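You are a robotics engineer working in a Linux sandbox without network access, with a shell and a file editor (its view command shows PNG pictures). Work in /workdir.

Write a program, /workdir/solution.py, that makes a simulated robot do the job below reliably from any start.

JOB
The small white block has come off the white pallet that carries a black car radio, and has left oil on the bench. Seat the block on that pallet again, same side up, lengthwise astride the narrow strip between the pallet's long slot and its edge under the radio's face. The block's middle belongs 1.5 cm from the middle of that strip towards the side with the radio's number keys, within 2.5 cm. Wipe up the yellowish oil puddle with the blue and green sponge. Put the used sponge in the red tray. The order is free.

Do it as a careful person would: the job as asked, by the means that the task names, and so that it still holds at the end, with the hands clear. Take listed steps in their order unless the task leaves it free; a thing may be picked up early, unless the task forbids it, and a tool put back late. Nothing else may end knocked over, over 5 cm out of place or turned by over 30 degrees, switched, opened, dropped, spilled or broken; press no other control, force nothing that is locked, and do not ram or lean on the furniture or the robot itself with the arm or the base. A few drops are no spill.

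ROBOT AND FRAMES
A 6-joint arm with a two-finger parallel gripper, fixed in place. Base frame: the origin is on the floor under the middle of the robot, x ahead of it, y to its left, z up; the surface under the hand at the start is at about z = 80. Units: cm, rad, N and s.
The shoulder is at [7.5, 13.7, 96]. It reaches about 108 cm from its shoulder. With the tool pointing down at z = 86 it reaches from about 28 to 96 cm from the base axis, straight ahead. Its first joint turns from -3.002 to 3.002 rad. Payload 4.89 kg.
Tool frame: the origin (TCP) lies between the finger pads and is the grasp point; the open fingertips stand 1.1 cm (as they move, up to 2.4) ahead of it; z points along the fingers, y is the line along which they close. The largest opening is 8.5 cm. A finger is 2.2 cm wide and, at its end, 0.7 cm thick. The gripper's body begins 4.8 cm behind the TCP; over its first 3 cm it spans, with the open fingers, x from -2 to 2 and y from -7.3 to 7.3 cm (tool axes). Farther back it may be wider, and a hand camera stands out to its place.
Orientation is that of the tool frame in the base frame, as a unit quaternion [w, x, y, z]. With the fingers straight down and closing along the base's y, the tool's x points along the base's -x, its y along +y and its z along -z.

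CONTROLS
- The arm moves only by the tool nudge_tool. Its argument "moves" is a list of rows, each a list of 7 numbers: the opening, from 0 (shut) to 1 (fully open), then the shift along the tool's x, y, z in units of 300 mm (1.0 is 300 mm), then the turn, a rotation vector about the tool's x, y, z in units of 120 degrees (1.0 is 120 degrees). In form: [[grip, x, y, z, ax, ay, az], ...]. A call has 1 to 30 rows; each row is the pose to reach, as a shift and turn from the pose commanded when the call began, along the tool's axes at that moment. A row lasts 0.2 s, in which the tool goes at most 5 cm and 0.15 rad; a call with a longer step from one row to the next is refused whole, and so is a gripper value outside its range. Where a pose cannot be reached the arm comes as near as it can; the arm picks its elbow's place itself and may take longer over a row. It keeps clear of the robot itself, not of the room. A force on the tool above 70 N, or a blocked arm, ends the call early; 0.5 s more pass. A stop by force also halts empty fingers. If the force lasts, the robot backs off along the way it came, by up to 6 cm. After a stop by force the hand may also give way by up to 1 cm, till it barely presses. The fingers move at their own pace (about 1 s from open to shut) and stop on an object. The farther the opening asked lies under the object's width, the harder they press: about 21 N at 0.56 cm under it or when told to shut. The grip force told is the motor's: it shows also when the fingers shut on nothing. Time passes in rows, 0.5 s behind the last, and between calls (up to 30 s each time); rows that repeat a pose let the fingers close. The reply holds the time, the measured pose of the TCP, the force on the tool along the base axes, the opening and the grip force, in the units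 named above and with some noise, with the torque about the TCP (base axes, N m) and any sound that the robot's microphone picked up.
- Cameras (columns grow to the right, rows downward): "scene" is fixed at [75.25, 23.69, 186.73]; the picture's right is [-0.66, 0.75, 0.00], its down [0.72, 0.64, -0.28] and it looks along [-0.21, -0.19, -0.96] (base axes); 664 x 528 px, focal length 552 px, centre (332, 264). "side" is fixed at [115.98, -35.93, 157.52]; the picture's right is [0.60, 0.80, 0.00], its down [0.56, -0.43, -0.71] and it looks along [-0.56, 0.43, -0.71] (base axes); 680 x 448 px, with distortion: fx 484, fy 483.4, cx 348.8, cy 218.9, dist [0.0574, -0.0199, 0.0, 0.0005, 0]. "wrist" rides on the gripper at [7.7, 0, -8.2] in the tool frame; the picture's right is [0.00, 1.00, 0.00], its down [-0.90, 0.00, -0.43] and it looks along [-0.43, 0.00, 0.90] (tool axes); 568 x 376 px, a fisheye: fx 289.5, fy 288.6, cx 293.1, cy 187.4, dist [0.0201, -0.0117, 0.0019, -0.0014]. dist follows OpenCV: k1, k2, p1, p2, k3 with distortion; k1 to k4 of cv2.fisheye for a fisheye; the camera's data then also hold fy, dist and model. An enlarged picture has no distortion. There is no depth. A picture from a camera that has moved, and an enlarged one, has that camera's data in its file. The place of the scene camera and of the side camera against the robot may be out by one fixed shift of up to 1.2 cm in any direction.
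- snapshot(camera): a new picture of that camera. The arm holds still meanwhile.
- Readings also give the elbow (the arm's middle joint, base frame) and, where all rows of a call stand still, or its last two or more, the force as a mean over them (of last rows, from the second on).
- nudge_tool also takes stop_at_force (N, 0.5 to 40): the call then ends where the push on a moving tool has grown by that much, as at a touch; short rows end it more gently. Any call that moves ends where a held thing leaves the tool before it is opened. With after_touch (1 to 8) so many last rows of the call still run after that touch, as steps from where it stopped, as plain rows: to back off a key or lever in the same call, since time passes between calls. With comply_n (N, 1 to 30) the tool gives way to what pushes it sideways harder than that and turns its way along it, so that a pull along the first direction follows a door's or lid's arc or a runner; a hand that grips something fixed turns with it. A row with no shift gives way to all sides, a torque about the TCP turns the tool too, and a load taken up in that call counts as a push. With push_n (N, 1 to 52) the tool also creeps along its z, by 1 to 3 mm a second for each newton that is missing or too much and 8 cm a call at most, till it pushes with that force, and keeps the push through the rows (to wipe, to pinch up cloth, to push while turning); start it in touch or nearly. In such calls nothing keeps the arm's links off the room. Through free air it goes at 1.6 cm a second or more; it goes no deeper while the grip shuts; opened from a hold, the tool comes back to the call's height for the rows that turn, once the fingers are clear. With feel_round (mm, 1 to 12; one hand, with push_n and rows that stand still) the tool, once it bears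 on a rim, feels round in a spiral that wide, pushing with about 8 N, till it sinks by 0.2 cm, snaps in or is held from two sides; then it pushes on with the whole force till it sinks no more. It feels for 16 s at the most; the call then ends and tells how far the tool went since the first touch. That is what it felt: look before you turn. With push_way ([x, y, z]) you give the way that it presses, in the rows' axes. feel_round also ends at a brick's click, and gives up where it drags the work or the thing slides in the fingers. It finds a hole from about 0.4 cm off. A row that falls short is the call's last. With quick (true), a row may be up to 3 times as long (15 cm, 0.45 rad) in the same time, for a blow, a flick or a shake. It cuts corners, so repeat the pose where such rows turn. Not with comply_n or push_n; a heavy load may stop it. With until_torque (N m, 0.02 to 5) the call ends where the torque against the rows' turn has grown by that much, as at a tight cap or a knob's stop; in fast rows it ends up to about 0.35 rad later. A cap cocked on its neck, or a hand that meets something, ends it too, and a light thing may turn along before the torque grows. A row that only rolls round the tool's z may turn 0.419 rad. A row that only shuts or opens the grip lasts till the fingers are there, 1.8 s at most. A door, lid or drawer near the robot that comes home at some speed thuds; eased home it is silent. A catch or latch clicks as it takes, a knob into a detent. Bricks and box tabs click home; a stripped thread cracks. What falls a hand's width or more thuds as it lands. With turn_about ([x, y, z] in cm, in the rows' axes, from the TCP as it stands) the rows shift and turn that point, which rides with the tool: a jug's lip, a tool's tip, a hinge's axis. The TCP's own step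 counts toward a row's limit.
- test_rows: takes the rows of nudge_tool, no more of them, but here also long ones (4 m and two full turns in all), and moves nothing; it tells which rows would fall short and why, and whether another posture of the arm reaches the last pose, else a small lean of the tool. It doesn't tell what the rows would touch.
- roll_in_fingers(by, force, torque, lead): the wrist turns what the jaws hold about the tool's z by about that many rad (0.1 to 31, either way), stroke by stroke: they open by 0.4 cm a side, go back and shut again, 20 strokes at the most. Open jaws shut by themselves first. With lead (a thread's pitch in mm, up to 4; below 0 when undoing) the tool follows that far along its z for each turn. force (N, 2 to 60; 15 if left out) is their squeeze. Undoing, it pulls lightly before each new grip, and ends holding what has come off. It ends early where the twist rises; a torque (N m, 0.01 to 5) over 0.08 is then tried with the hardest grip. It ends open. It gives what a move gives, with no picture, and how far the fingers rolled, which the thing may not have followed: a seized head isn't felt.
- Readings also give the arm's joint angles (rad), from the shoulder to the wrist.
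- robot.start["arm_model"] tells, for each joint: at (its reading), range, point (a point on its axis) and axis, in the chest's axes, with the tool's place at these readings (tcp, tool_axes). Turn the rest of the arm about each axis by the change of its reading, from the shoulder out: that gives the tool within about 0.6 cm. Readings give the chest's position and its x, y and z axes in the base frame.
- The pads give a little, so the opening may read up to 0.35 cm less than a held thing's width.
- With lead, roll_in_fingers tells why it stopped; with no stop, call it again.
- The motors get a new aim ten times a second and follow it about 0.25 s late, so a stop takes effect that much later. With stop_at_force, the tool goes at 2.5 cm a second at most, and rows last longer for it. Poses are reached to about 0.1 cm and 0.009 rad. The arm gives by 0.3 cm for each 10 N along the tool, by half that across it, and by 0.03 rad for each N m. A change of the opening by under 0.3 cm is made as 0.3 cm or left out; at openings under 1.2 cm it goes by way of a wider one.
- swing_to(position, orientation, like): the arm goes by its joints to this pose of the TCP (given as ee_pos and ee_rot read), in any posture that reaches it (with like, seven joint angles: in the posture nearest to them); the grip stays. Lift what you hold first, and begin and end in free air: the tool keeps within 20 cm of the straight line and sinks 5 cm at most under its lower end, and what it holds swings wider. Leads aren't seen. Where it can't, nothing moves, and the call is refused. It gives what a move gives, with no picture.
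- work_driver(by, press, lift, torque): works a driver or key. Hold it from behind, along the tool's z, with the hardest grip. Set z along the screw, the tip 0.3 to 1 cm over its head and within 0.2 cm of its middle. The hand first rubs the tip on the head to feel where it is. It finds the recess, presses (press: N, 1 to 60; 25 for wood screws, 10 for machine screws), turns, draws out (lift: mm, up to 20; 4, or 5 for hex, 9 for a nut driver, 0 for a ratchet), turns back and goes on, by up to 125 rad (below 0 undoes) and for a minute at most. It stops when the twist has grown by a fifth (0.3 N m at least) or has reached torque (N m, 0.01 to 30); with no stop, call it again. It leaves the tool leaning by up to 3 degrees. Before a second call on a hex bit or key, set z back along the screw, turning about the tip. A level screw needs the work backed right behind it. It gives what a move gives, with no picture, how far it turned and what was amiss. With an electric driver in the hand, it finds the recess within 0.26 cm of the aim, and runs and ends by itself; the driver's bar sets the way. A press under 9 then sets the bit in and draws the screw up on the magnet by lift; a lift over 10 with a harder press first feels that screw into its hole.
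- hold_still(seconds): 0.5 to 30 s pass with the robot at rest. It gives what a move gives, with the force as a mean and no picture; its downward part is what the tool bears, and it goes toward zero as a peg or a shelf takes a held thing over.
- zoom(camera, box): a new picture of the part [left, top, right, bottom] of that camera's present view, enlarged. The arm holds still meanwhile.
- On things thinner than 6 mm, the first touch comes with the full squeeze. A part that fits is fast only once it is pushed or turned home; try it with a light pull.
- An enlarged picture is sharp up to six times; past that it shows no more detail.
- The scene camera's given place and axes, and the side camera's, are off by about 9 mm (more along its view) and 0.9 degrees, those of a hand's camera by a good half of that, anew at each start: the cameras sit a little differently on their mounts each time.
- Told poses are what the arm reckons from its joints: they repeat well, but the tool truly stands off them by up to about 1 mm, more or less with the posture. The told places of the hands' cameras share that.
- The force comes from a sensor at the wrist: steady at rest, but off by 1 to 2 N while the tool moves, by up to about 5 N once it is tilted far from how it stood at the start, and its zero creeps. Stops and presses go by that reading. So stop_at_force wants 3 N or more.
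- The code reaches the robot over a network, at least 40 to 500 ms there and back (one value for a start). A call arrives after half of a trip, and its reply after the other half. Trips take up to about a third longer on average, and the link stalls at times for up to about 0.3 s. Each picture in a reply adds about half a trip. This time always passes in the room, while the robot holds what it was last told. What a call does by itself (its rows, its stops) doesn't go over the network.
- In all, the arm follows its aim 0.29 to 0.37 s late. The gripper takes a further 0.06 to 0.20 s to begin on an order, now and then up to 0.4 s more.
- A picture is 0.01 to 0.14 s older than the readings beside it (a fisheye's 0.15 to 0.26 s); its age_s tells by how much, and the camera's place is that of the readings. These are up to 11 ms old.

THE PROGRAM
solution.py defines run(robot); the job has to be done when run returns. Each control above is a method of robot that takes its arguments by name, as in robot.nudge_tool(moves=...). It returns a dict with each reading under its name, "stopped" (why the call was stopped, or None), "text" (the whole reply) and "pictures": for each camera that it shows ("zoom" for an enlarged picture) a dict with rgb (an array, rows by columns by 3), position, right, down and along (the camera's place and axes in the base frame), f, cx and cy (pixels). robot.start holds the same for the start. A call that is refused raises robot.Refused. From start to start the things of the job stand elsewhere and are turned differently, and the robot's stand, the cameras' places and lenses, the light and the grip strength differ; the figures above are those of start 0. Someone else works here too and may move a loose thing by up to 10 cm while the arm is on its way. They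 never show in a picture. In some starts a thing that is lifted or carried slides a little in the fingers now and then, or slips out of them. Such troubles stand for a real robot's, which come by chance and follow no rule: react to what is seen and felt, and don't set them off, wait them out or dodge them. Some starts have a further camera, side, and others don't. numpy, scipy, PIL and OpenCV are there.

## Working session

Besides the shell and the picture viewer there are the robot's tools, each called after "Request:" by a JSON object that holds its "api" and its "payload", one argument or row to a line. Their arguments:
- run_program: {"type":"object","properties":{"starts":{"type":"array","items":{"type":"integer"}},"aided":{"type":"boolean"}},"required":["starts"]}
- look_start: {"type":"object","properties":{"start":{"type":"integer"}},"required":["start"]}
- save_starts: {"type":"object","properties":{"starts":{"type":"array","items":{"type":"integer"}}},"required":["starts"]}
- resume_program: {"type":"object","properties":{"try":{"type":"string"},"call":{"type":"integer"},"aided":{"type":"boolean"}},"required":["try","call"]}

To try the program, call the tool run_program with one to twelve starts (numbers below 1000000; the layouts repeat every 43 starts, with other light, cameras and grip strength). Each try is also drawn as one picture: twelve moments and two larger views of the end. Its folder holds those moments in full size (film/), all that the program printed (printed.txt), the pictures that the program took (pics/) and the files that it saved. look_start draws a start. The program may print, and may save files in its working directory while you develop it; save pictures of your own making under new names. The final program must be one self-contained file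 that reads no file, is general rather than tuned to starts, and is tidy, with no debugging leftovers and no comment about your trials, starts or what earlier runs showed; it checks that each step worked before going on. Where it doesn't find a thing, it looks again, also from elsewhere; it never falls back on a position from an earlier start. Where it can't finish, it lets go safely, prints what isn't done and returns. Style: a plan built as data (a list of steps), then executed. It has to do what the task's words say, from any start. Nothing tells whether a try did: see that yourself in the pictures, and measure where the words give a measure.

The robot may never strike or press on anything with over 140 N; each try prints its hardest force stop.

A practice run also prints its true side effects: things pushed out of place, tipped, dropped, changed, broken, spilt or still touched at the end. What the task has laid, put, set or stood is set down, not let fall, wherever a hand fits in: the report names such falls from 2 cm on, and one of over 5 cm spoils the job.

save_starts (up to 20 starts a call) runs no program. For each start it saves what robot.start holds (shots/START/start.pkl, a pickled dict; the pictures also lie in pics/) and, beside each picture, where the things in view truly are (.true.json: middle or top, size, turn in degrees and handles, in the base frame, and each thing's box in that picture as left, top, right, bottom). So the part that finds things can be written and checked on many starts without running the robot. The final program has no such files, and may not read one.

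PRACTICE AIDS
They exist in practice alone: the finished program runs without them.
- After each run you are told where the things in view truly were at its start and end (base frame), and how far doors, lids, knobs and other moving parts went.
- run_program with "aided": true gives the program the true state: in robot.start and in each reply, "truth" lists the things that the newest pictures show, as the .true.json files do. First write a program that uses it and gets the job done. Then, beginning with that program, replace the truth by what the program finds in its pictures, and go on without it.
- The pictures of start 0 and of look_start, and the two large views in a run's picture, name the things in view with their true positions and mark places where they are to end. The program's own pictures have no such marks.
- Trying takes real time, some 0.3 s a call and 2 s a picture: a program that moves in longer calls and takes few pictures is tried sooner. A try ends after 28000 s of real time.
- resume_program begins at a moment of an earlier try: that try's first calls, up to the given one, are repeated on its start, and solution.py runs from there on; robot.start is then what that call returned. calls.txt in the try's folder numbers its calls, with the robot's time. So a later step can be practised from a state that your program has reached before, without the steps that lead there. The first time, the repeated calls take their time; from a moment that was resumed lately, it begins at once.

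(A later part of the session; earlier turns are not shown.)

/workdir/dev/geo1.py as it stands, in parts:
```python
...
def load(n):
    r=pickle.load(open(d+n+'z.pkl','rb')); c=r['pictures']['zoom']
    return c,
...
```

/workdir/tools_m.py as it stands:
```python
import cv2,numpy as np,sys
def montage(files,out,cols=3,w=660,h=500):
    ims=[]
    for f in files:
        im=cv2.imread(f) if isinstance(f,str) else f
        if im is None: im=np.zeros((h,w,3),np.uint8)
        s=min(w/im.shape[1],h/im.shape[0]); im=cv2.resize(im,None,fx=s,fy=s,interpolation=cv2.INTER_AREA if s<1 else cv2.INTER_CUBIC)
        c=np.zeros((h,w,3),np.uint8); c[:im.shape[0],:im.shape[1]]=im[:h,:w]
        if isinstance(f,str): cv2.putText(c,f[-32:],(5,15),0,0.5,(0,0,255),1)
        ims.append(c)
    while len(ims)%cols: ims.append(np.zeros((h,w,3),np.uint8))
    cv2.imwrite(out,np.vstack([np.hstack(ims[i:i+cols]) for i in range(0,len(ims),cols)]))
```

View /workdir/tmp/a.png

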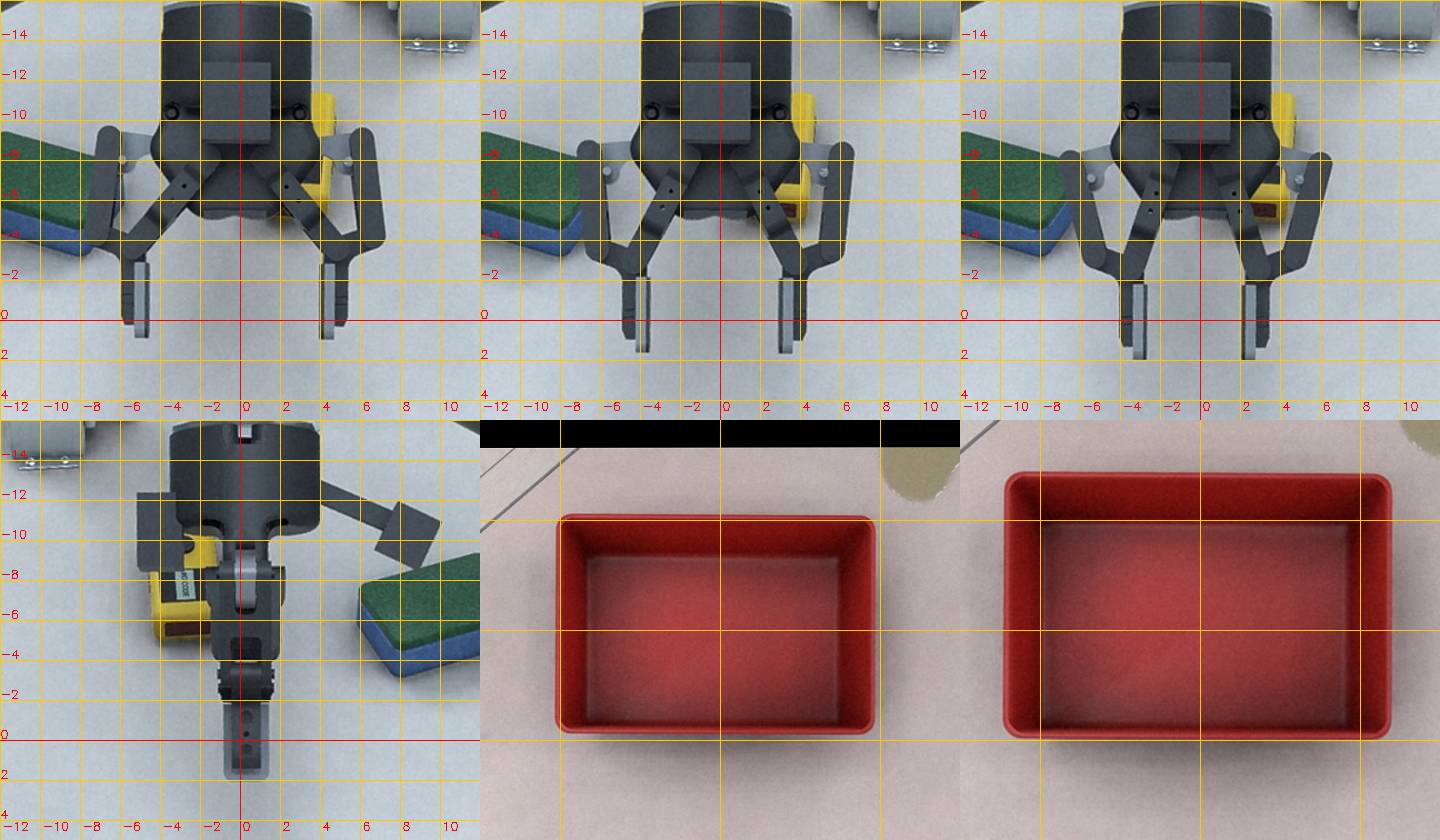

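```bash
cd /workdir; cat > dev/stats.py <<'E'
import sys; sys.path.insert(0,'dev')
from base import *
import glob,json
S={}
for i in list(range(20))+list(range(43,63)):
    d=pickle.load(open(f'shots/{i}/start.pkl','rb'))
    if 'side' not in d['pictures']: print(i,'no side')
    for cam,c in d['pictures'].items():
        T={t['name']:t for t in json.load(open(f'shots/{i}/pics/000_{cam}.true.json'))['things']}
        im=cv2.GaussianBlur(c['rgb'].astype('f4'),(0,0),1)
        mx,mn=im.max(2),im.min(2); m=(mx-mn<.3*mx)&(mx>90); ref=np.median(im[m],0); n=im/ref
        S.setdefault(('ref',cam),[]).append(ref)
        for k in ['sponge','reject tray','small white edge block']:
            if cam=='scene' and (k not in T or 'box' not in T[k]): print(i,'not in scene',k)
        if cam=='scene' and 'pallet front edge' not in T: print(i,'pallet not in scene')
        if 'sponge' in T and 'box' in T['sponge']:
            l,t,r,b=T['sponge']['box']; p=n[t:b+1,l:r+1].reshape(-1,3)
            g=p[(p[:,1]>1.2*p[:,0])&(p[:,1]>p[:,2]*1.1)]; bl=p[(p[:,2]>1.3*p[:,0])&(p[:,2]>1.2*p[:,1])]
            f=lambda q:(lambda v:[v[0]/v[1],v[2]/v[1],v[1]])(np.median(q,0))
            if len(g)>200: S.setdefault(('green',cam),[]).append(f(g))
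            if len(bl)>50: S.setdefault(('blue',cam),[]).append(f(bl))
        p=n.reshape(-1,3); g=p[(p[:,1]>1.5*p[:,0])&(p[:,1]>p[:,2]*1.1)]
        if len(g)>8000: S.setdefault(('belt',cam),[]).append(f(g))
        if 'reject tray' in T and 'box' in T['reject tray']:
            l,t,r,b=T['reject tray']['box']; p=n[t:b+1,l:r+1].reshape(-1,3); g=p[p[:,0]>1.5*p[:,1]]
            if len(g)>200: v=np.median(g,0); S.setdefault(('red',cam),[]).append([v[1]/v[0],v[2]/v[0],v[0]])
for k in sorted(S):
    a=np.array(S[k]); print(k,len(a),np.round(a.min(0),2),np.round(np.median(a,0),2),np.round(a.max(0),2))
E
python3 dev/stats.py; python3 -c "
from tools_m import *
montage([f'shots/{i}/pics/000_scene.png' for i in list(range(9,20))+[43,44,45,46,47,48,49,50,51]],'tmp/a.png',cols=5,w=380,h=302)"
```

```text
('belt', 'scene') 40 [0.3  0.76 0.61] [0.36 0.79 0.67] [0.43 0.83 0.75]
('belt', 'side') 39 [0.31 0.75 0.63] [0.36 0.78 0.72] [0.46 0.83 0.79]
('belt', 'wrist') 28 [0.31 0.75 0.61] [0.34 0.76 0.66] [0.38 0.78 0.71]
('blue', 'scene') 24 [0.75 1.25 0.38] [0.78 1.3  0.4 ] [0.81 1.34 0.44]
('blue', 'side') 39 [0.75 1.32 0.36] [0.76 1.36 0.4 ] [0.78 1.4  0.46]
('blue', 'wrist') 30 [0.74 1.24 0.31] [0.76 1.36 0.38] [0.82 1.4  0.44]
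('green', 'scene') 40 [0.55 0.69 0.41] [0.57 0.71 0.45] [0.59 0.73 0.48]
('green', 'side') 40 [0.57 0.71 0.43] [0.65 0.76 0.51] [0.73 0.83 0.58]
('green', 'wrist') 32 [0.48 0.69 0.45] [0.59 0.74 0.48] [0.69 0.8  0.68]
('red', 'scene') 40 [0.41 0.4  0.71] [0.48 0.49 0.78] [0.54 0.55 0.85]
('red', 'side') 40 [0.3  0.28 0.67] [0.35 0.34 0.76] [0.43 0.42 0.88]
('red', 'wrist') 38 [0.31 0.29 0.63] [0.35 0.33 0.69] [0.49 0.51 0.78]
('ref', 'scene') 40 [174.89 171.74 160.35] [200.15 194.44 186.7 ] [230.02 219.86 216.05]
('ref', 'side') 40 [168.59 162.77 151.92] [191.03 184.19 175.56] [223.97 227.98 231.77]
('ref', 'wrist') 40 [162.8  159.55 151.09] [200.73 193.23 184.29] [229.64 223.1  211.14]
```

View /workdir/tmp/a.png

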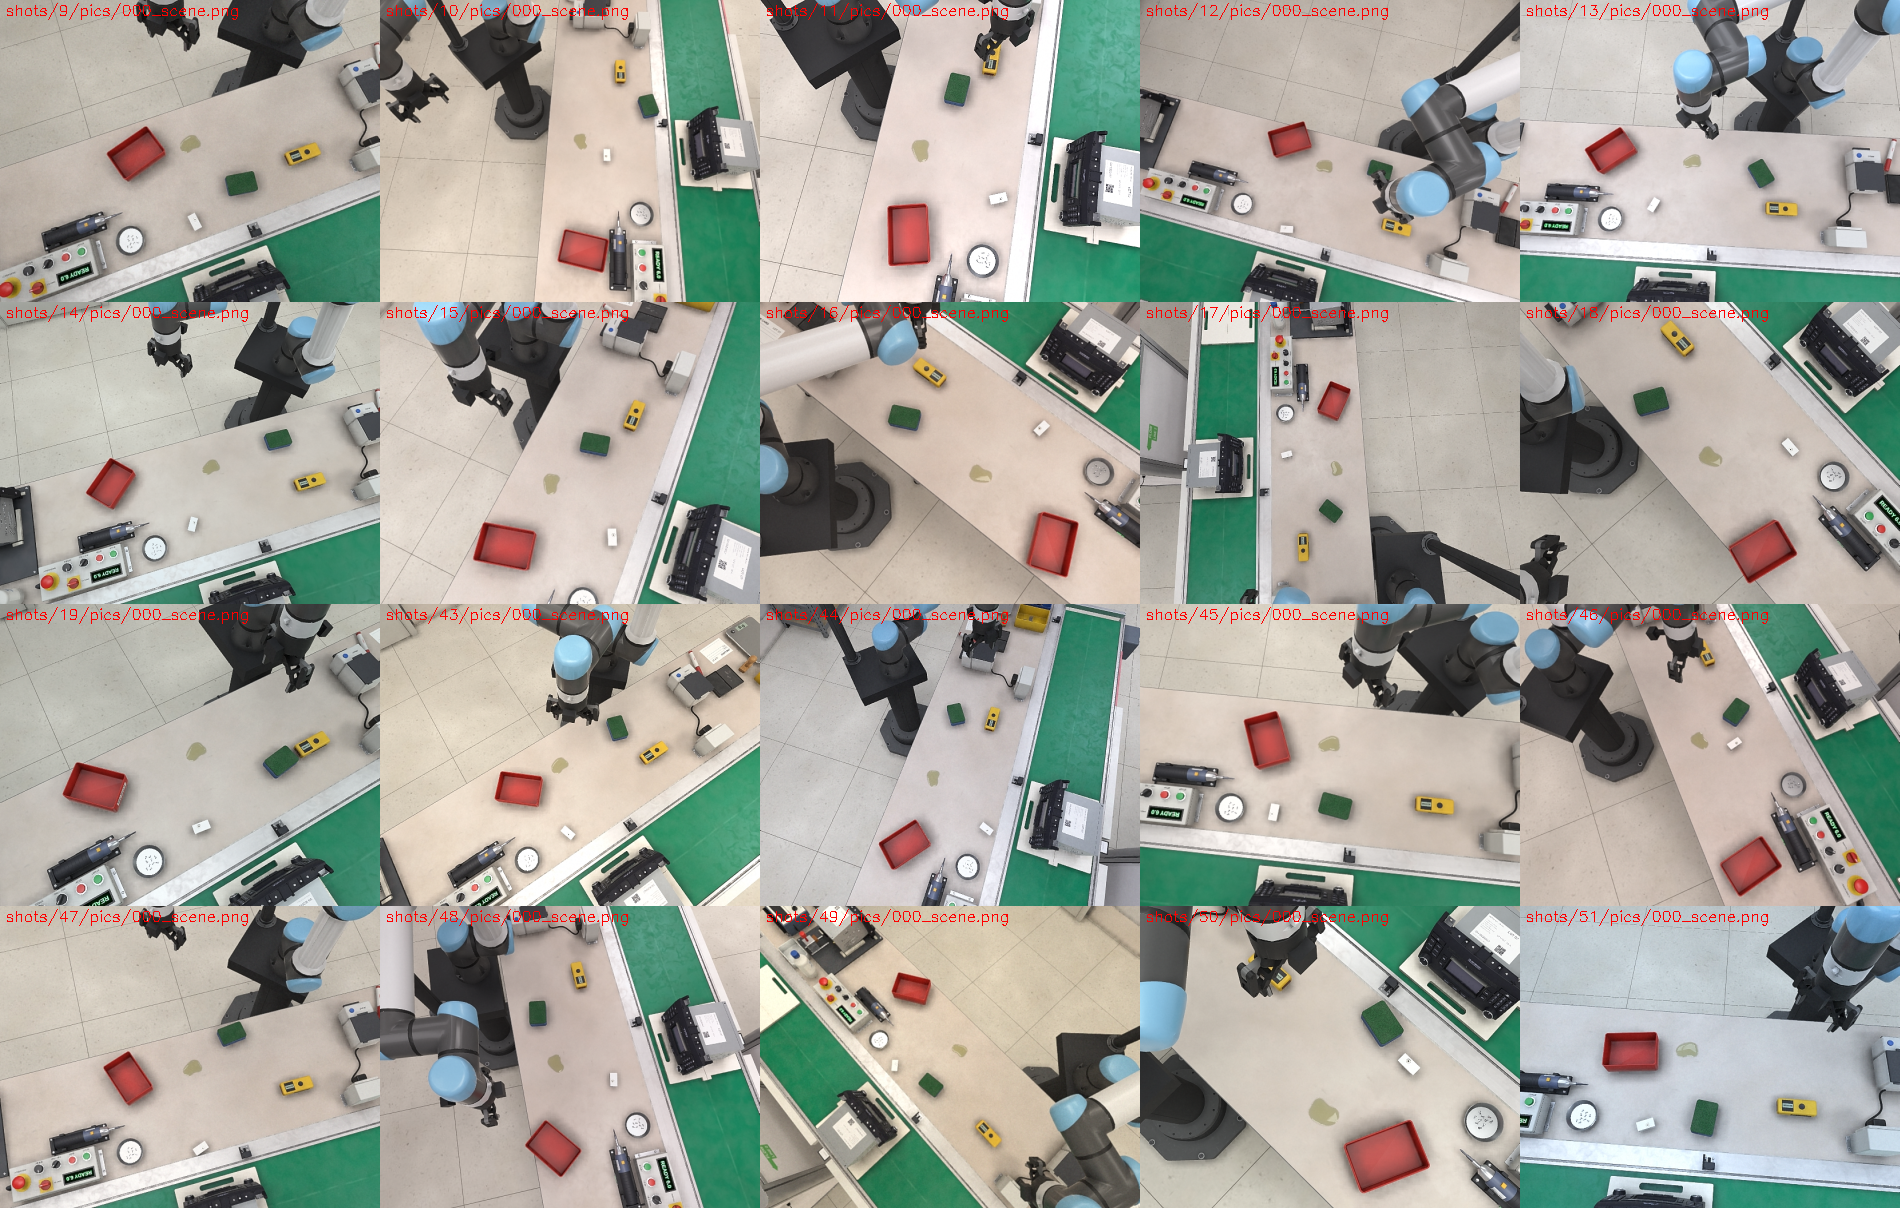

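```bash
cd /workdir; cat > dev/p1_head.py <<'E'
"""Seat the white block on the radio's pallet, wipe up the oil, put the sponge in the red tray.

Lengths are in cm, angles in rad. A pose is a 4 x 4 matrix in the robot's base frame.
The fixed cameras only say where to look; what is touched is measured with the wrist camera.
"""
import math
from collections import namedtuple
from itertools import product

import cv2
import numpy as np
from scipy.ndimage import map_coordinates
from scipy.optimize import least_squares
from scipy.spatial.transform import Rotation

BENCH = 80.0
UP = np.array([0.0, 0.0, 1.0])
FULL_OPENING = 8.5

# Block frame: origin under the block's middle, x towards its lip, y along it, z up.
BLOCK_LENGTH = 5.0
BLOCK_PROFILE = ((-1.3, 0.0), (0.05, 0.0), (0.05, 1.3), (1.3, 1.3), (1.3, 1.8), (-1.3, 1.8))
BLOCK_SCREW = (-0.41, -0.65, 0.48)
BLOCK_CENTRE = np.array([-0.35, 0.0, 1.0])

# Seat frame: the frame of the seated block, whose leg stands against the pallet's edge and
# whose lip lies across the strip. x points to the radio, the number keys are towards -y.
PALLET_EDGE, PALLET_TOP = 0.05, 1.2
SLOT_NEAR, SLOT_FAR, SLOT_LENGTH, SLOT_MIDDLE = 1.1, 2.95, 11.8, 1.5
RAIL_NEAR, RAIL_FAR, RAIL_TOP = -8.4, -1.6, 0.4

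SPONGE_SIZES = ((9.0, 6.0, 3.2), (9.0, 3.2, 6.0))
TRAY_SIZE = (16.0, 11.0, 5.5)
TRAY_WALL = 0.3


class Setback(Exception):
    """An action did not have the result it should have; its step starts over."""


# ---------------------------------------------------------------- geometry

def heading(yaw):
    return np.array([math.cos(yaw), math.sin(yaw), 0.0])


def wrap(angle):
    return (angle + math.pi) % math.tau - math.pi


def frame(position=(0.0, 0.0, 0.0), turn=(0.0, 0.0, 0.0)):
    """The pose with this position and this rotation vector."""
    pose = np.eye(4)
    pose[:3, :3] = cv2.Rodrigues(np.array(turn, float))[0]
    pose[:3, 3] = position
    return pose


def level(position, yaw):
    return frame(position, (0.0, 0.0, yaw))


def shifted(pose, shift):
    return frame(shift) @ pose


def place(pose, points):
    return np.asarray(points, float) @ pose[:3, :3].T + pose[:3, 3]


def yaw_of(pose):
    """The heading of a block, a tray or the tool, told by its y axis."""
    return math.atan2(-pose[0, 1], pose[1, 1])


def roll_of(pose):
    """How far a block is rolled about its length; above zero, the lip is down."""
    return math.atan2(-pose[2, 0], pose[2, 2])


def turn_between(first, second):
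    return Rotation.from_matrix(first[:3, :3].T @ second[:3, :3]).as_rotvec()


def tool_pose(position, yaw, lean=0.0, side=0.0):
    """Fingers down and leaning towards yaw (and to its left by side), the camera behind them."""
    return level(position, yaw) @ frame(turn=(side, 0, 0)) @ frame(turn=(0, math.pi - lean, 0))


def rounded_rectangle(length, width, radii, per_corner=3):
    """Outline, anticlockwise; radii holds the corner radius at the +x and at the -x end."""
    points = []
    for corner, (sx, sy) in enumerate(((1, 1), (-1, 1), (-1, -1), (1, -1))):
        radius = radii[sx < 0]
        for angle in (corner + np.linspace(0, 1, per_corner)) * math.pi / 2:
            points.append((sx * (length / 2 - radius) + radius * math.cos(angle),
                           sy * (width / 2 - radius) + radius * math.sin(angle)))
    return np.array(points)


def box_points(size, per_corner=3):
    """Lower and upper outline of a box with rounded corners that stands on the origin."""
    outline = rounded_rectangle(size[0], size[1], (0.8, 0.8), per_corner)
    return np.array([(x, y, z) for z in (0.0, size[2]) for x, y in outline])


class Grid:
    """A level raster of points: columns run along x, rows along y."""

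    def __init__(self, centre, half, cell):
        self.cell = cell
        self.corner = np.array([centre[0] - half, centre[1] - half, centre[2]])
        steps = np.arange(0.0, 2 * half + cell / 2, cell)
        x, y = np.meshgrid(steps, steps)
        self.points = self.corner + np.dstack([x, y, np.zeros_like(x)])
        self.shape = x.shape

    def point(self, column, row):
        return self.corner + (column * self.cell, row * self.cell, 0.0)

    def pixels(self, points):
        return (np.asarray(points)[..., :2] - self.corner[:2]) / self.cell

    def disc(self, diameter):
        size = 2 * round(diameter / self.cell / 2) + 1
        return cv2.getStructuringElement(cv2.MORPH_ELLIPSE, (size, size))

    def morph(self, mask, operation, diameter):
        return cv2.morphologyEx(mask.astype(np.uint8), operation, self.disc(diameter)) > 0

    def blobs(self, mask, least, most):
        """The connected parts of a mask whose area lies within these limits (cm2)."""
        count, labels, stats, _ = cv2.connectedComponentsWithStats(mask.astype(np.uint8))
        return [labels == i for i in range(1, count)
                if least <= stats[i, cv2.CC_STAT_AREA] * self.cell ** 2 <= most]

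    def ring(self, blob, inner, outer):
        return (self.morph(blob, cv2.MORPH_DILATE, 2 * outer)
                & ~self.morph(blob, cv2.MORPH_DILATE, 2 * inner))


# ---------------------------------------------------------------- pictures

class View:
    """A picture with its camera. mount corrects the told pose of the camera."""

    def __init__(self, picture, mount=None, hidden=None):
        self.rgb = np.asarray(picture["rgb"], np.float32)
        self.told = np.eye(4)
        self.told[:3] = np.column_stack([picture[k] for k in ("right", "down", "along", "position")])
        self.pose = self.told if mount is None else self.told @ mount
        self.focal = np.array([picture["f"], picture.get("fy", picture["f"])])
        self.centre = np.array([picture["cx"], picture["cy"]])
        self.fisheye = picture.get("model") == "fisheye"
        self.dist = picture.get("dist")
        self.hidden = hidden

    @property
    def eye(self):
        return self.pose[:3, 3]

    def project(self, points, pose=None):
        """Pixels of these points; far outside the picture for those out of the lens's field."""
        pose = self.pose if pose is None else pose
        local = (np.asarray(points, float) - pose[:3, 3]) @ pose[:3, :3]
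        radius = np.hypot(local[..., :1], local[..., 1:2]) + 1e-9
        angle = np.arctan2(radius, local[..., 2:])
        if self.fisheye:
            bent = angle * np.polyval([*self.dist[::-1], 1.0], angle ** 2)
        else:
            bent = np.tan(angle)
            if self.dist is not None:
                bent = bent * np.polyval([self.dist[4], self.dist[1], self.dist[0], 1.0], bent ** 2)
        pixels = self.centre + self.focal * local[..., :2] / radius * bent
        return np.where(angle < 1.0, pixels, -1e4)

    def ground(self, pixel, height):
        """Where the ray of a pixel of an undistorted picture reaches this height."""
        ray = self.pose[:3, :3] @ [*((pixel - self.centre) / self.focal), 1.0]
        return self.eye + ray * (height - self.eye[2]) / ray[2]

    def inside(self, pixels):
        return ((pixels >= 1) & (pixels <= np.array(self.rgb.shape[1::-1]) - 2)).all(axis=-1)


class Overhead:
    """A view redrawn from above on a grid, white-balanced and sorted by colour."""

    def __init__(self, view, grid):
        self.view, self.grid = view, grid
        rgb = cv2.GaussianBlur(view.rgb, (0, 0), 0.7)
        top = rgb.max(axis=2)
        grey = (top - rgb.min(axis=2) < 0.3 * top) & (top >= 0.55 * np.percentile(top, 90))
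        white = np.median(rgb[grey], axis=0) if grey.any() else np.full(3, 200, np.float32)
        pixels = view.project(grid.points).astype(np.float32)
        self.seen = view.inside(pixels)
        if view.hidden:
            self.seen &= ~view.hidden(grid.points)
        self.image = cv2.remap(rgb / white, pixels, None, cv2.INTER_LINEAR) * self.seen[..., None]
        r, g, b = self.image.transpose(2, 0, 1)
        self.light = self.image.mean(axis=2)
        greenish = (g - r > 0.17 * g) & (g > 0.15) & (b < 0.93 * g)
        self.green = greenish & (b - r < 0.52 * (g - r))
        self.belt = greenish & ~self.green
        self.blue = (b > 1.15 * g) & (b > 1.4 * r) & (b > 0.2) & (g < 0.62)
        self.red = (r > 1.4 * g) & (r > 1.4 * b) & (r > 0.25) & (b > 0.6 * g)
        self.sponge = self.green | self.blue
        self.pale = (self.light > 0.6) & (np.ptp(self.image, axis=2) < 0.2 * self.light)
        self.dark = self.seen & (self.light < 0.4) & ~(self.sponge | self.belt | self.red)

    def share(self, mask, region):
        """How much of the visible part of a region lies in a mask."""
        return (mask & region).sum() / max((self.seen & region).sum(), 1)

    def oil(self):
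        """Where the bench is tinted olive: less blue than the pale surface around it."""
        weight = self.pale.astype(np.float32)
        window = (round(20 / self.grid.cell),) * 2
        around = cv2.blur(self.image * weight[..., None], window) + 1e-4
        around /= cv2.blur(weight, window)[..., None] + 1e-4
        r, g, b = (self.image / around + 1e-4).transpose(2, 0, 1)
        tint = 1 - b / g
        strong = self.grid.morph(self.seen & ((tint > 0.5) | self.green), cv2.MORPH_DILATE, 1.5)
        return self.seen & ~strong & (tint > 0.075) & (abs(r / g - 0.97) < 0.1) & (g > 0.55)


# ---------------------------------------------------------------- spotting things by colour

Spot = namedtuple("Spot", "score position detail")


def spot_trays(top):
    grid = top.grid
    red = grid.morph(top.red, cv2.MORPH_CLOSE, 1.5)
    return [Spot(min(blob.sum() * grid.cell ** 2 / 180, 1.0), grid.points[blob].mean(axis=0), None)
            for blob in grid.blobs(grid.morph(red, cv2.MORPH_OPEN, 1.0), 50, 600)]


def spot_sponges(top):
    grid, spots = top.grid, []
    for blob in grid.blobs(grid.morph(grid.morph(top.sponge, cv2.MORPH_CLOSE, 0.8),
                                      cv2.MORPH_OPEN, 2.0), 18, 150):
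        area = blob.sum() * grid.cell ** 2
        free = top.share(top.pale | top.red, grid.ring(blob, 1.0, 2.5))
        green = min(0.3 + top.share(top.green, blob), 1.0)
        if free > 0.35:
            spots.append(Spot(min(area / 55, 1.0) * free * green, grid.points[blob].mean(axis=0), None))
    return spots


def spot_puddles(top):
    """Olive patches on clear bench; the detail is the patch's outline."""
    grid, spots = top.grid, []
    oil = top.oil()
    for blob in grid.blobs(grid.morph(grid.morph(oil, cv2.MORPH_CLOSE, 1.5), cv2.MORPH_OPEN, 0.7), 2, 120):
        points = grid.points[blob]
        hull = cv2.convexHull(points[:, :2].astype(np.float32))
        filled = cv2.fillConvexPoly(np.zeros(grid.shape, np.uint8),
                                    np.round(grid.pixels(hull)).astype(np.int32), 1) > 0
        ring = grid.ring(filled, 0.7, 2.0)
        clear = top.share(top.pale & ~oil, ring)
        if clear > 0.7 and ring.any() and top.seen[ring].mean() > 0.6:
            tint = 1 - top.image[blob][:, 2].mean() / top.image[blob][:, 1].mean()
            score = clear * min(cv2.contourArea(hull) / 15, 1.0) * min(tint / 0.2, 1.0)
            spots.append(Spot(score, grid.points[filled].mean(axis=0), hull[:, 0].astype(float)))
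    return spots


def spot_seats(top):
    """Long slots in a white pallet with the black radio beside them; the detail is the seat."""
    grid, spots = top.grid, []
    for blob in grid.blobs(top.belt, 3, 30):
        points = grid.points[blob]
        centre = points.mean(axis=0)
        along, across = np.linalg.svd(points - centre, full_matrices=False)[2][:2]
        length, width = np.ptp(points @ along), np.ptp(points @ across)
        white = top.share(top.light > 0.55, grid.ring(blob, 0.4, 0.9))
        if not (8 < length < 14 and width < 2.8 and white > 0.5):
            continue
        lengthwise, crosswise = (grid.points - centre) @ along, (grid.points - centre) @ across
        black = [top.share(top.dark, (abs(lengthwise) < 8) & (abs(side * crosswise - 6) < 3.5))
                 for side in (1, -1)]
        if abs(black[0] - black[1]) > 0.2:
            inward = across * np.sign(black[0] - black[1])
            seat = level((*centre[:2], BENCH), math.atan2(inward[1], inward[0]))
            seat = seat @ frame((-(SLOT_NEAR + SLOT_FAR) / 2, -SLOT_MIDDLE, 0))
            spots.append(Spot(abs(black[0] - black[1]) * white, seat[:3, 3], seat))
    return spots


def spot_blocks(top, most=4):
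    """Patches of the block's size that are whiter than an even, pale surround."""
    grid = top.grid
    white = top.image.min(axis=2)
    x, y = (Grid((0, 0, 0), 5, grid.cell).points[..., k] for k in (0, 1))
    best = np.full(grid.shape, -1.0, np.float32)
    for yaw in np.arange(0, math.pi, math.pi / 12):
        along = x * math.cos(yaw) + y * math.sin(yaw)
        across = y * math.cos(yaw) - x * math.sin(yaw)
        ends, sides = (abs(across) < 1.2), (abs(along) < 2.4)
        parts = [(abs(along) < 2.2) & (abs(across) < 1.0),
                 ends & (abs(along - 3.6) < 0.6), ends & (abs(along + 3.6) < 0.6),
                 sides & (abs(across - 2.4) < 0.6), sides & (abs(across + 2.4) < 0.6)]
        middle, *around = [cv2.filter2D(white, -1, (p / p.sum()).astype(np.float32)) for p in parts]
        best = np.maximum(best, np.where(middle > 0.85, middle - np.max(around, axis=0), -1))
    distance = np.hypot(x, y)
    ring = ((distance > 3.7) & (distance < 5)).astype(np.float32)
    clear = cv2.filter2D(top.pale.astype(np.float32), -1, ring / ring.sum())
    score = best * np.clip((clear - 0.5) / 0.4, 0, 1)
    rows, columns = np.nonzero((score == cv2.dilate(score, grid.disc(5))) & (score > 0.04))
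    spots = [Spot(float(score[r, c]), grid.point(c, r), None) for r, c in zip(rows, columns)]
    return sorted(spots, key=lambda spot: -spot.score)[:most]


Fit = namedtuple("Fit", "pose size match seen")


def fit_box(top, colour, covers, size, near):
    """The upright box whose outline best matches the patch of a colour next to a point.

    covers marks what may be in front of the box. match is the overlap of patch and outline,
    seen the part of the outline in which the colour shows.
    """
    grid, eye = top.grid, top.view.eye
    blobs = grid.blobs(grid.morph(colour, cv2.MORPH_OPEN, 0.6), 6, 900)
    if not blobs:
        return None
    gaps = [np.linalg.norm(grid.points[blob][:, :2] - near[:2], axis=1).min() for blob in blobs]
    patch = np.any([blob for blob, gap in zip(blobs, gaps) if gap < min(gaps) + size[1] / 2], axis=0)
    weight = np.where(patch, 1.0, np.where(covers | ~top.seen, 0.0, -1.0)).astype(np.float32)
    position = np.array([*grid.points[patch].mean(axis=0)[:2], BENCH])
    corners = box_points(size)
    yaws = np.arange(0, math.pi, 0.1)
    for _ in range(3):
        trials = []
        for yaw in yaws:
            points = place(level(position, yaw), corners)
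            points = eye + (points - eye) * (eye[2] - grid.corner[2]) / (eye[2] - points[:, 2:])
            outline = cv2.convexHull(np.round(grid.pixels(points) * 16).astype(np.int32))
            origin = outline.min(axis=(0, 1)) // 16
            shape = cv2.fillConvexPoly(np.zeros((outline.max(axis=(0, 1)) // 16 - origin + 2)[::-1], np.uint8),
                                       outline - origin * 16, 255, cv2.LINE_AA, 4) > 160
            total = cv2.filter2D(weight, -1, shape.astype(np.float32), anchor=(0, 0),
                                 borderType=cv2.BORDER_CONSTANT)
            row, column = np.unravel_index(total.argmax(), total.shape)
            trials.append((total[row, column], yaw, (column - origin[0], row - origin[1]), shape, row, column))
        _, yaw, shift, shape, row, column = max(trials, key=lambda trial: trial[0])
        position = position + np.array([*shift, 0]) * grid.cell
        yaws = yaw + np.arange(-0.16, 0.17, 0.02)
    covered = weight[row:row + shape.shape[0], column:column + shape.shape[1]]
    covered = covered[shape[:covered.shape[0], :covered.shape[1]]]
    hits = (covered > 0).sum()
    return Fit(level(position, yaw), size, hits / (patch.sum() + (covered < 0).sum()), hits / shape.sum())

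E
cat > dev/t_spot.py <<'E'
import sys,pickle,json,time,glob
exec(open('dev/p1_head.py').read())
G=Grid((45,0,81.),100,.25) 
G=Grid((20,0,81.),105,.25)
for i in (list(range(20))+list(range(43,63)) if len(sys.argv)<2 else map(int,sys.argv[1:])):
    d=pickle.load(open(f'shots/{i}/start.pkl','rb')); T={}
    for f in glob.glob(f'shots/{i}/pics/*.true.json'):
        for t in json.load(open(f))['things']: T[t['name']]=t
    tr={'tray':T['reject tray']['centre'],'sp':T['sponge']['centre'],'seat':T['pallet front edge']['top'],'blk':T['small white edge block']['centre']}
    for cam in ('scene','side'):
        t0=time.time(); top=Overhead(View(d['pictures'][cam]),G); out=[]
        for k,fn in dict(tray=spot_trays,sp=spot_sponges,seat=spot_seats,blk=spot_blocks,oil=spot_puddles).items():
            s=sorted(fn(top),key=lambda s:-s.score)
            if k=='oil': out.append('oil '+' '.join('%.2f(%.0f,%.0f)'%(q.score,*q.position[:2]) for q in s[:3]))
            else: out.append(k+' '+' '.join('%.2f/%.0f'%(q.score,np.hypot(*(q.position[:2]-tr[k][:2]))) for q in s[:2])+(' y%.0f'%wrap(yaw_of(s[0].detail)-math.radians(T['pallet front edge']['yaw']+90)).__mul__(57.3) if k=='seat' and s else ''))
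        print(i,cam[:2],'|'.join(out))
print(time.time()-t0)
E
python3 dev/t_spot.py
```

```text
0 sc tray 1.00/2|sp 0.86/2|seat |blk 0.25/2 0.20/30|oil 0.75(59,-7)
0 si tray 1.00/2|sp 0.92/2|seat 0.82/0 y-0|blk 0.20/1 0.11/32|oil 0.80(60,-8)
1 sc tray 1.00/2|sp 1.00/1|seat |blk 0.21/30 0.19/28|oil 0.74(69,-7)
1 si tray 1.00/2|sp 0.92/1|seat |blk 0.23/1 0.19/37|oil 0.78(67,-9)
2 sc tray 1.00/1|sp 1.00/0|seat 0.64/1 y-0|blk 0.16/0 0.13/15|oil 0.76(60,-8)
2 si tray 1.00/0|sp 1.00/1|seat 0.17/2 y1|blk 0.14/73 0.12/16|oil 0.80(63,-7)
3 sc tray 1.00/1|sp 1.00/2|seat 0.86/1 y0|blk 0.17/35 0.16/2|oil 0.77(63,-3)
3 si tray 1.00/1|sp 0.96/1 0.41/49|seat 0.77/2 y0|blk 0.24/59 0.21/57|oil 0.83(65,-6) 0.18(47,35)
4 sc tray 1.00/2|sp 1.00/1|seat 0.73/2 y1|blk 0.17/2 0.08/31|oil 0.74(65,-11)
4 si tray 1.00/1|sp 1.00/1 0.16/95|seat 0.69/2 y0|blk 0.15/45 0.14/5|oil 0.85(63,-13)
5 sc tray 1.00/3|sp 1.00/1|seat 0.83/0 y1|blk 0.21/1 0.21/34|oil 0.68(32,-49)
5 si tray 1.00/2|sp 0.99/2|seat 0.73/4 y-1|blk 0.15/46 0.15/2|oil 0.86(31,-51)
6 sc tray 1.00/0|sp 1.00/1|seat 0.84/0 y-0|blk 0.28/1 0.12/33|oil 0.78(64,-11)
6 si tray 1.00/2|sp 0.94/2 0.37/46|seat 0.64/1 y-1|blk 0.35/46 0.20/2|oil 0.84(64,-11) 0.22(45,34)
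7 sc tray 1.00/2|sp 1.00/1|seat 0.79/2 y-1|blk 0.33/2 0.15/37|oil 0.82(48,30)
7 si tray 1.00/2|sp 1.00/0 0.42/55|seat |blk 0.24/0 0.20/39|oil 0.78(48,33)
8 sc tray 1.00/1|sp 1.00/2|seat 0.63/1 y-0|blk 0.18/52 0.15/56|oil 0.80(66,-7)
8 si tray 1.00/2|sp 1.00/1 0.06/101|seat 0.77/1 y-0|blk 0.16/1 0.11/69|oil 0.64(69,-8)
9 sc tray 1.00/1|sp 1.00/1|seat 0.86/0 y-1|blk 0.30/1 0.15/34|oil 0.83(64,-10)
9 si tray 1.00/3|sp 0.97/2 0.06/79|seat 0.42/0 y-0|blk 0.24/1 0.14/104|oil 0.92(65,-11)
10 sc tray 1.00/1|sp 1.00/3 0.30/61|seat 0.68/2 y-1|blk 0.16/26 0.16/2|oil 0.82(66,-6)
10 si tray 1.00/3|sp 1.00/0|seat 0.84/0 y1|blk 0.35/60 0.26/62|oil 0.74(67,-7)
11 sc tray 1.00/0|sp 1.00/0|seat 0.86/0 y0|blk 0.14/1 0.11/35|oil 0.81(58,-4)
11 si tray 1.00/2|sp 0.96/2|seat 0.39/1 y0|blk 0.21/43 0.21/1|oil 0.83(57,-6)
12 sc tray 1.00/2|sp 0.59/1|seat 0.84/2 y1|blk 0.28/2 0.21/35|oil 0.71(65,-11)
12 si tray 1.00/0|sp 1.00/2|seat 0.71/3 y-0|blk 0.20/2 0.15/37|oil 0.82(65,-14)
13 sc tray 1.00/1|sp 1.00/1|seat 0.82/2 y0|blk 0.20/2 0.19/30|oil 0.73(61,1)
13 si tray 1.00/3|sp 0.91/3 0.34/70|seat |blk 0.29/53 0.17/2|oil 0.91(60,-0)
14 sc tray 1.00/2|sp 1.00/2|seat 0.92/2 y-0|blk 0.20/40 0.17/2|oil 0.82(67,-5)
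14 si tray 1.00/1|sp 0.97/2 0.26/78|seat 0.77/3 y-0|blk 0.18/49 0.16/24|oil 0.87(70,-9) 0.17(51,33)
15 sc tray 1.00/2|sp 1.00/3|seat 0.81/3 y-1|blk 0.22/3 0.13/37|oil 0.78(54,35)
15 si tray 1.00/2|sp 1.00/0 0.39/70|seat |blk 0.21/37 0.16/0|oil 0.69(52,33)
16 sc tray 1.00/1|sp 1.00/1|seat 0.69/1 y0|blk 0.17/1 0.15/45|oil 0.71(63,-4)
16 si tray 1.00/1|sp 0.94/1|seat 0.71/0 y-0|blk 0.13/30 0.13/84|oil 0.85(65,-5)
17 sc tray 1.00/2|sp 1.00/1 0.54/94|seat 0.78/1 y0|blk 0.27/1 0.24/36|oil 0.64(33,-54)
17 si tray 1.00/3|sp 0.99/1 0.11/87|seat |blk 0.19/1 0.18/27|oil 0.79(34,-53)
18 sc tray 1.00/1|sp 1.00/1|seat 0.70/2 y0|blk 0.27/1 0.24/29|oil 0.77(59,-9)
18 si tray 1.00/2|sp 0.93/1|seat 0.69/1 y-1|blk 0.16/17 0.15/1|oil 0.83(61,-9) 0.41(44,34)
19 sc tray 1.00/3|sp 0.88/2|seat 0.90/2 y-0|blk 0.28/1 0.16/33|oil 0.80(50,31)
19 si tray 1.00/0|sp 0.86/1|seat |blk 0.22/31 0.19/48|oil 0.84(48,31)
43 sc tray 1.00/1|sp 1.00/1|seat 0.92/1 y1|blk 0.16/30 0.14/1|oil 0.78(60,-7)
43 si tray 1.00/4|sp 1.00/2 0.40/85|seat 0.27/3 y0|blk 0.25/41 0.21/98|oil 0.81(61,-9) 0.37(51,22)
44 sc tray 1.00/0|sp 1.00/1|seat 0.82/1 y0|blk 0.26/1 0.16/39|oil 0.77(68,-8)
44 si tray 1.00/2|sp 1.00/0|seat |blk 0.28/1 0.20/62|oil 0.92(67,-9)
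45 sc tray 1.00/2|sp 1.00/2 0.21/53|seat 0.82/2 y0|blk 0.23/2 0.17/30|oil 0.77(62,-7)
45 si tray 1.00/6|sp 1.00/3|seat 0.70/3 y0|blk 0.19/4 0.19/21|oil 0.72(61,-9)
46 sc tray 1.00/2|sp 1.00/1|seat 0.73/1 y-0|blk 0.28/1 0.15/48|oil 0.85(64,-4)
46 si tray 1.00/3|sp 0.98/3 0.39/49|seat |blk 0.30/3 0.18/57|oil 0.64(64,-4)
47 sc tray 1.00/1|sp 0.81/2|seat 0.75/2 y1|blk 0.24/2 0.17/37|oil 0.80(65,-10)
47 si tray 1.00/1|sp 1.00/0|seat 0.70/1 y0|blk 0.15/44 0.14/5|oil 0.83(64,-13) 0.05(12,62)
48 sc tray 1.00/1|sp 1.00/1|seat 0.70/0 y0|blk 0.23/1 0.18/51|oil 0.85(33,-48)
48 si tray 1.00/1|sp 1.00/0 0.30/73|seat |blk 0.19/1 0.18/44|oil 0.84(33,-48)
49 sc tray 1.00/2|sp 1.00/1 0.34/52|seat 0.86/1 y1|blk 0.22/30 0.21/1|oil 0.78(64,-11)
49 si tray 1.00/1|sp 1.00/1|seat |blk 0.25/1 0.21/43|oil 0.83(63,-13)
50 sc tray 1.00/2|sp 0.99/1|seat 0.65/2 y-0|blk 0.26/1 0.15/23|oil 0.76(49,32)
50 si tray 1.00/1|sp 1.00/1|seat 0.72/2 y-0|blk 0.25/0 0.13/83|oil 0.73(50,32)
51 sc tray 1.00/2|sp 1.00/1|seat |blk 0.25/1 0.10/35|oil 0.63(68,-8)
51 si tray 1.00/4|sp 0.97/2 0.04/105|seat 0.73/2 y1|blk 0.12/91 0.10/17|oil 0.63(67,-9) 0.10(48,33)
52 sc tray 1.00/1|sp 1.00/1|seat 0.83/1 y0|blk 0.29/1 0.24/35|oil 0.80(65,-12)
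52 si tray 1.00/1|sp 1.00/1|seat |blk 0.22/2 0.15/36|oil 0.80(66,-9)
53 sc tray 1.00/2|sp 1.00/2|seat 0.89/2 y1|blk 0.26/2 0.20/40|oil 0.80(69,-6)
53 si tray 1.00/2|sp 0.97/0 0.33/69|seat 0.33/1 y0|blk 0.25/60 0.23/27|oil 0.89(67,-5) 0.19(58,23)
54 sc tray 1.00/1|sp 1.00/0 0.15/79|seat 0.74/1 y-0|blk 0.23/33 0.22/1|oil 0.61(56,-3)
54 si tray 1.00/4|sp 1.00/1 0.14/133|seat |blk 0.20/26 0.20/37|oil 0.81(57,-4)
55 sc tray 1.00/1|sp 1.00/1|seat 0.83/0 y1|blk 0.25/1 0.16/21|oil 0.77(65,-12)
55 si tray 1.00/3|sp 0.98/0|seat 0.19/0 y2|blk 0.22/23 0.21/0|oil 0.91(63,-9)
56 sc tray 1.00/1|sp 1.00/1 0.04/87|seat 0.84/1 y1|blk 0.22/1 0.08/39|oil 0.80(60,-1)
56 si tray 1.00/2|sp 0.87/1|seat 0.78/2 y0|blk 0.19/1 0.17/49|oil 0.85(61,-3) 0.11(43,39)
57 sc tray 1.00/3|sp 1.00/3|seat 0.83/3 y-0|blk 0.23/2 0.20/31|oil 0.80(68,-10)
57 si tray 1.00/1|sp 1.00/1|seat 0.76/2 y0|blk 0.20/1 0.16/45|oil 0.84(67,-9)
58 sc tray 1.00/2|sp 1.00/2|seat 0.69/2 y0|blk 0.18/2 0.12/38|oil 0.83(52,33)
58 si tray 1.00/1|sp 1.00/1|seat 0.86/1 y-1|blk 0.19/38 0.19/1|oil 0.71(51,33)
59 sc tray 1.00/1|sp 0.98/2|seat 0.81/1 y0|blk 0.28/1 0.22/47|oil 0.86(63,-4)
59 si tray 1.00/3|sp 0.97/2 0.33/84|seat |blk 0.23/3 0.16/44|oil 0.82(66,-5)
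60 sc tray 1.00/1|sp 0.96/1|seat 0.79/1 y1|blk 0.28/1 0.25/48|oil 0.76(33,-53)
60 si tray 1.00/2|sp 1.00/1 0.14/73|seat 0.31/1 y1|blk 0.22/0 0.21/22|oil 0.88(33,-52)
61 sc tray 1.00/1|sp 1.00/1|seat 0.82/1 y0|blk 0.26/1 0.25/50|oil 0.78(61,-8)
61 si tray 1.00/1|sp 0.95/1|seat 0.65/1 y-1|blk 0.23/0 0.20/52|oil 0.89(61,-9)
62 sc tray 1.00/2|sp 0.88/2|seat 0.84/2 y-0|blk 0.27/2 0.24/51|oil 0.87(48,34)
62 si tray 1.00/2|sp 0.84/2 0.06/97|seat 0.55/1 y-1|blk 0.21/1 0.13/34|oil 0.83(48,33)
1.5628645420074463
```

```bash
cd /workdir; cat > dev/t_dbg.py <<'E'
import sys,pickle,json,time,glob
exec(open('dev/p1_head.py').read())
G=Grid((20,0,81.),105,.25); rows=[]
for i in (0,1,51,8,3):
    d=pickle.load(open(f'shots/{i}/start.pkl','rb')); T={}
    for f in glob.glob(f'shots/{i}/pics/*.true.json'):
        for t in json.load(open(f))['things']: T[t['name']]=t
    top=Overhead(View(d['pictures']['scene']),G)
    def crop(im,p,h=40):
        c,r=G.pixels(np.array(p)).astype(int); return cv2.resize(im[r-h:r+h,c-h:c+h],(200,200),interpolation=cv2.INTER_NEAREST)
    im=np.clip(top.image*190,0,255).astype('u1')[...,::-1]; m=np.dstack([top.dark,top.belt,top.green]).astype('u1')*255
    row=[crop(im,T['pallet front edge']['top']),crop(m,T['pallet front edge']['top'])]
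    sp=spot_blocks(top)
    row+=[crop(im,s.position) for s in sp]+[np.zeros((200,200,3),'u1')]*(4-len(sp)); rows.append(np.hstack(row))
cv2.imwrite('tmp/a.png',np.vstack(rows))
E
python3 dev/t_dbg.py
```

```text
(no output)
```

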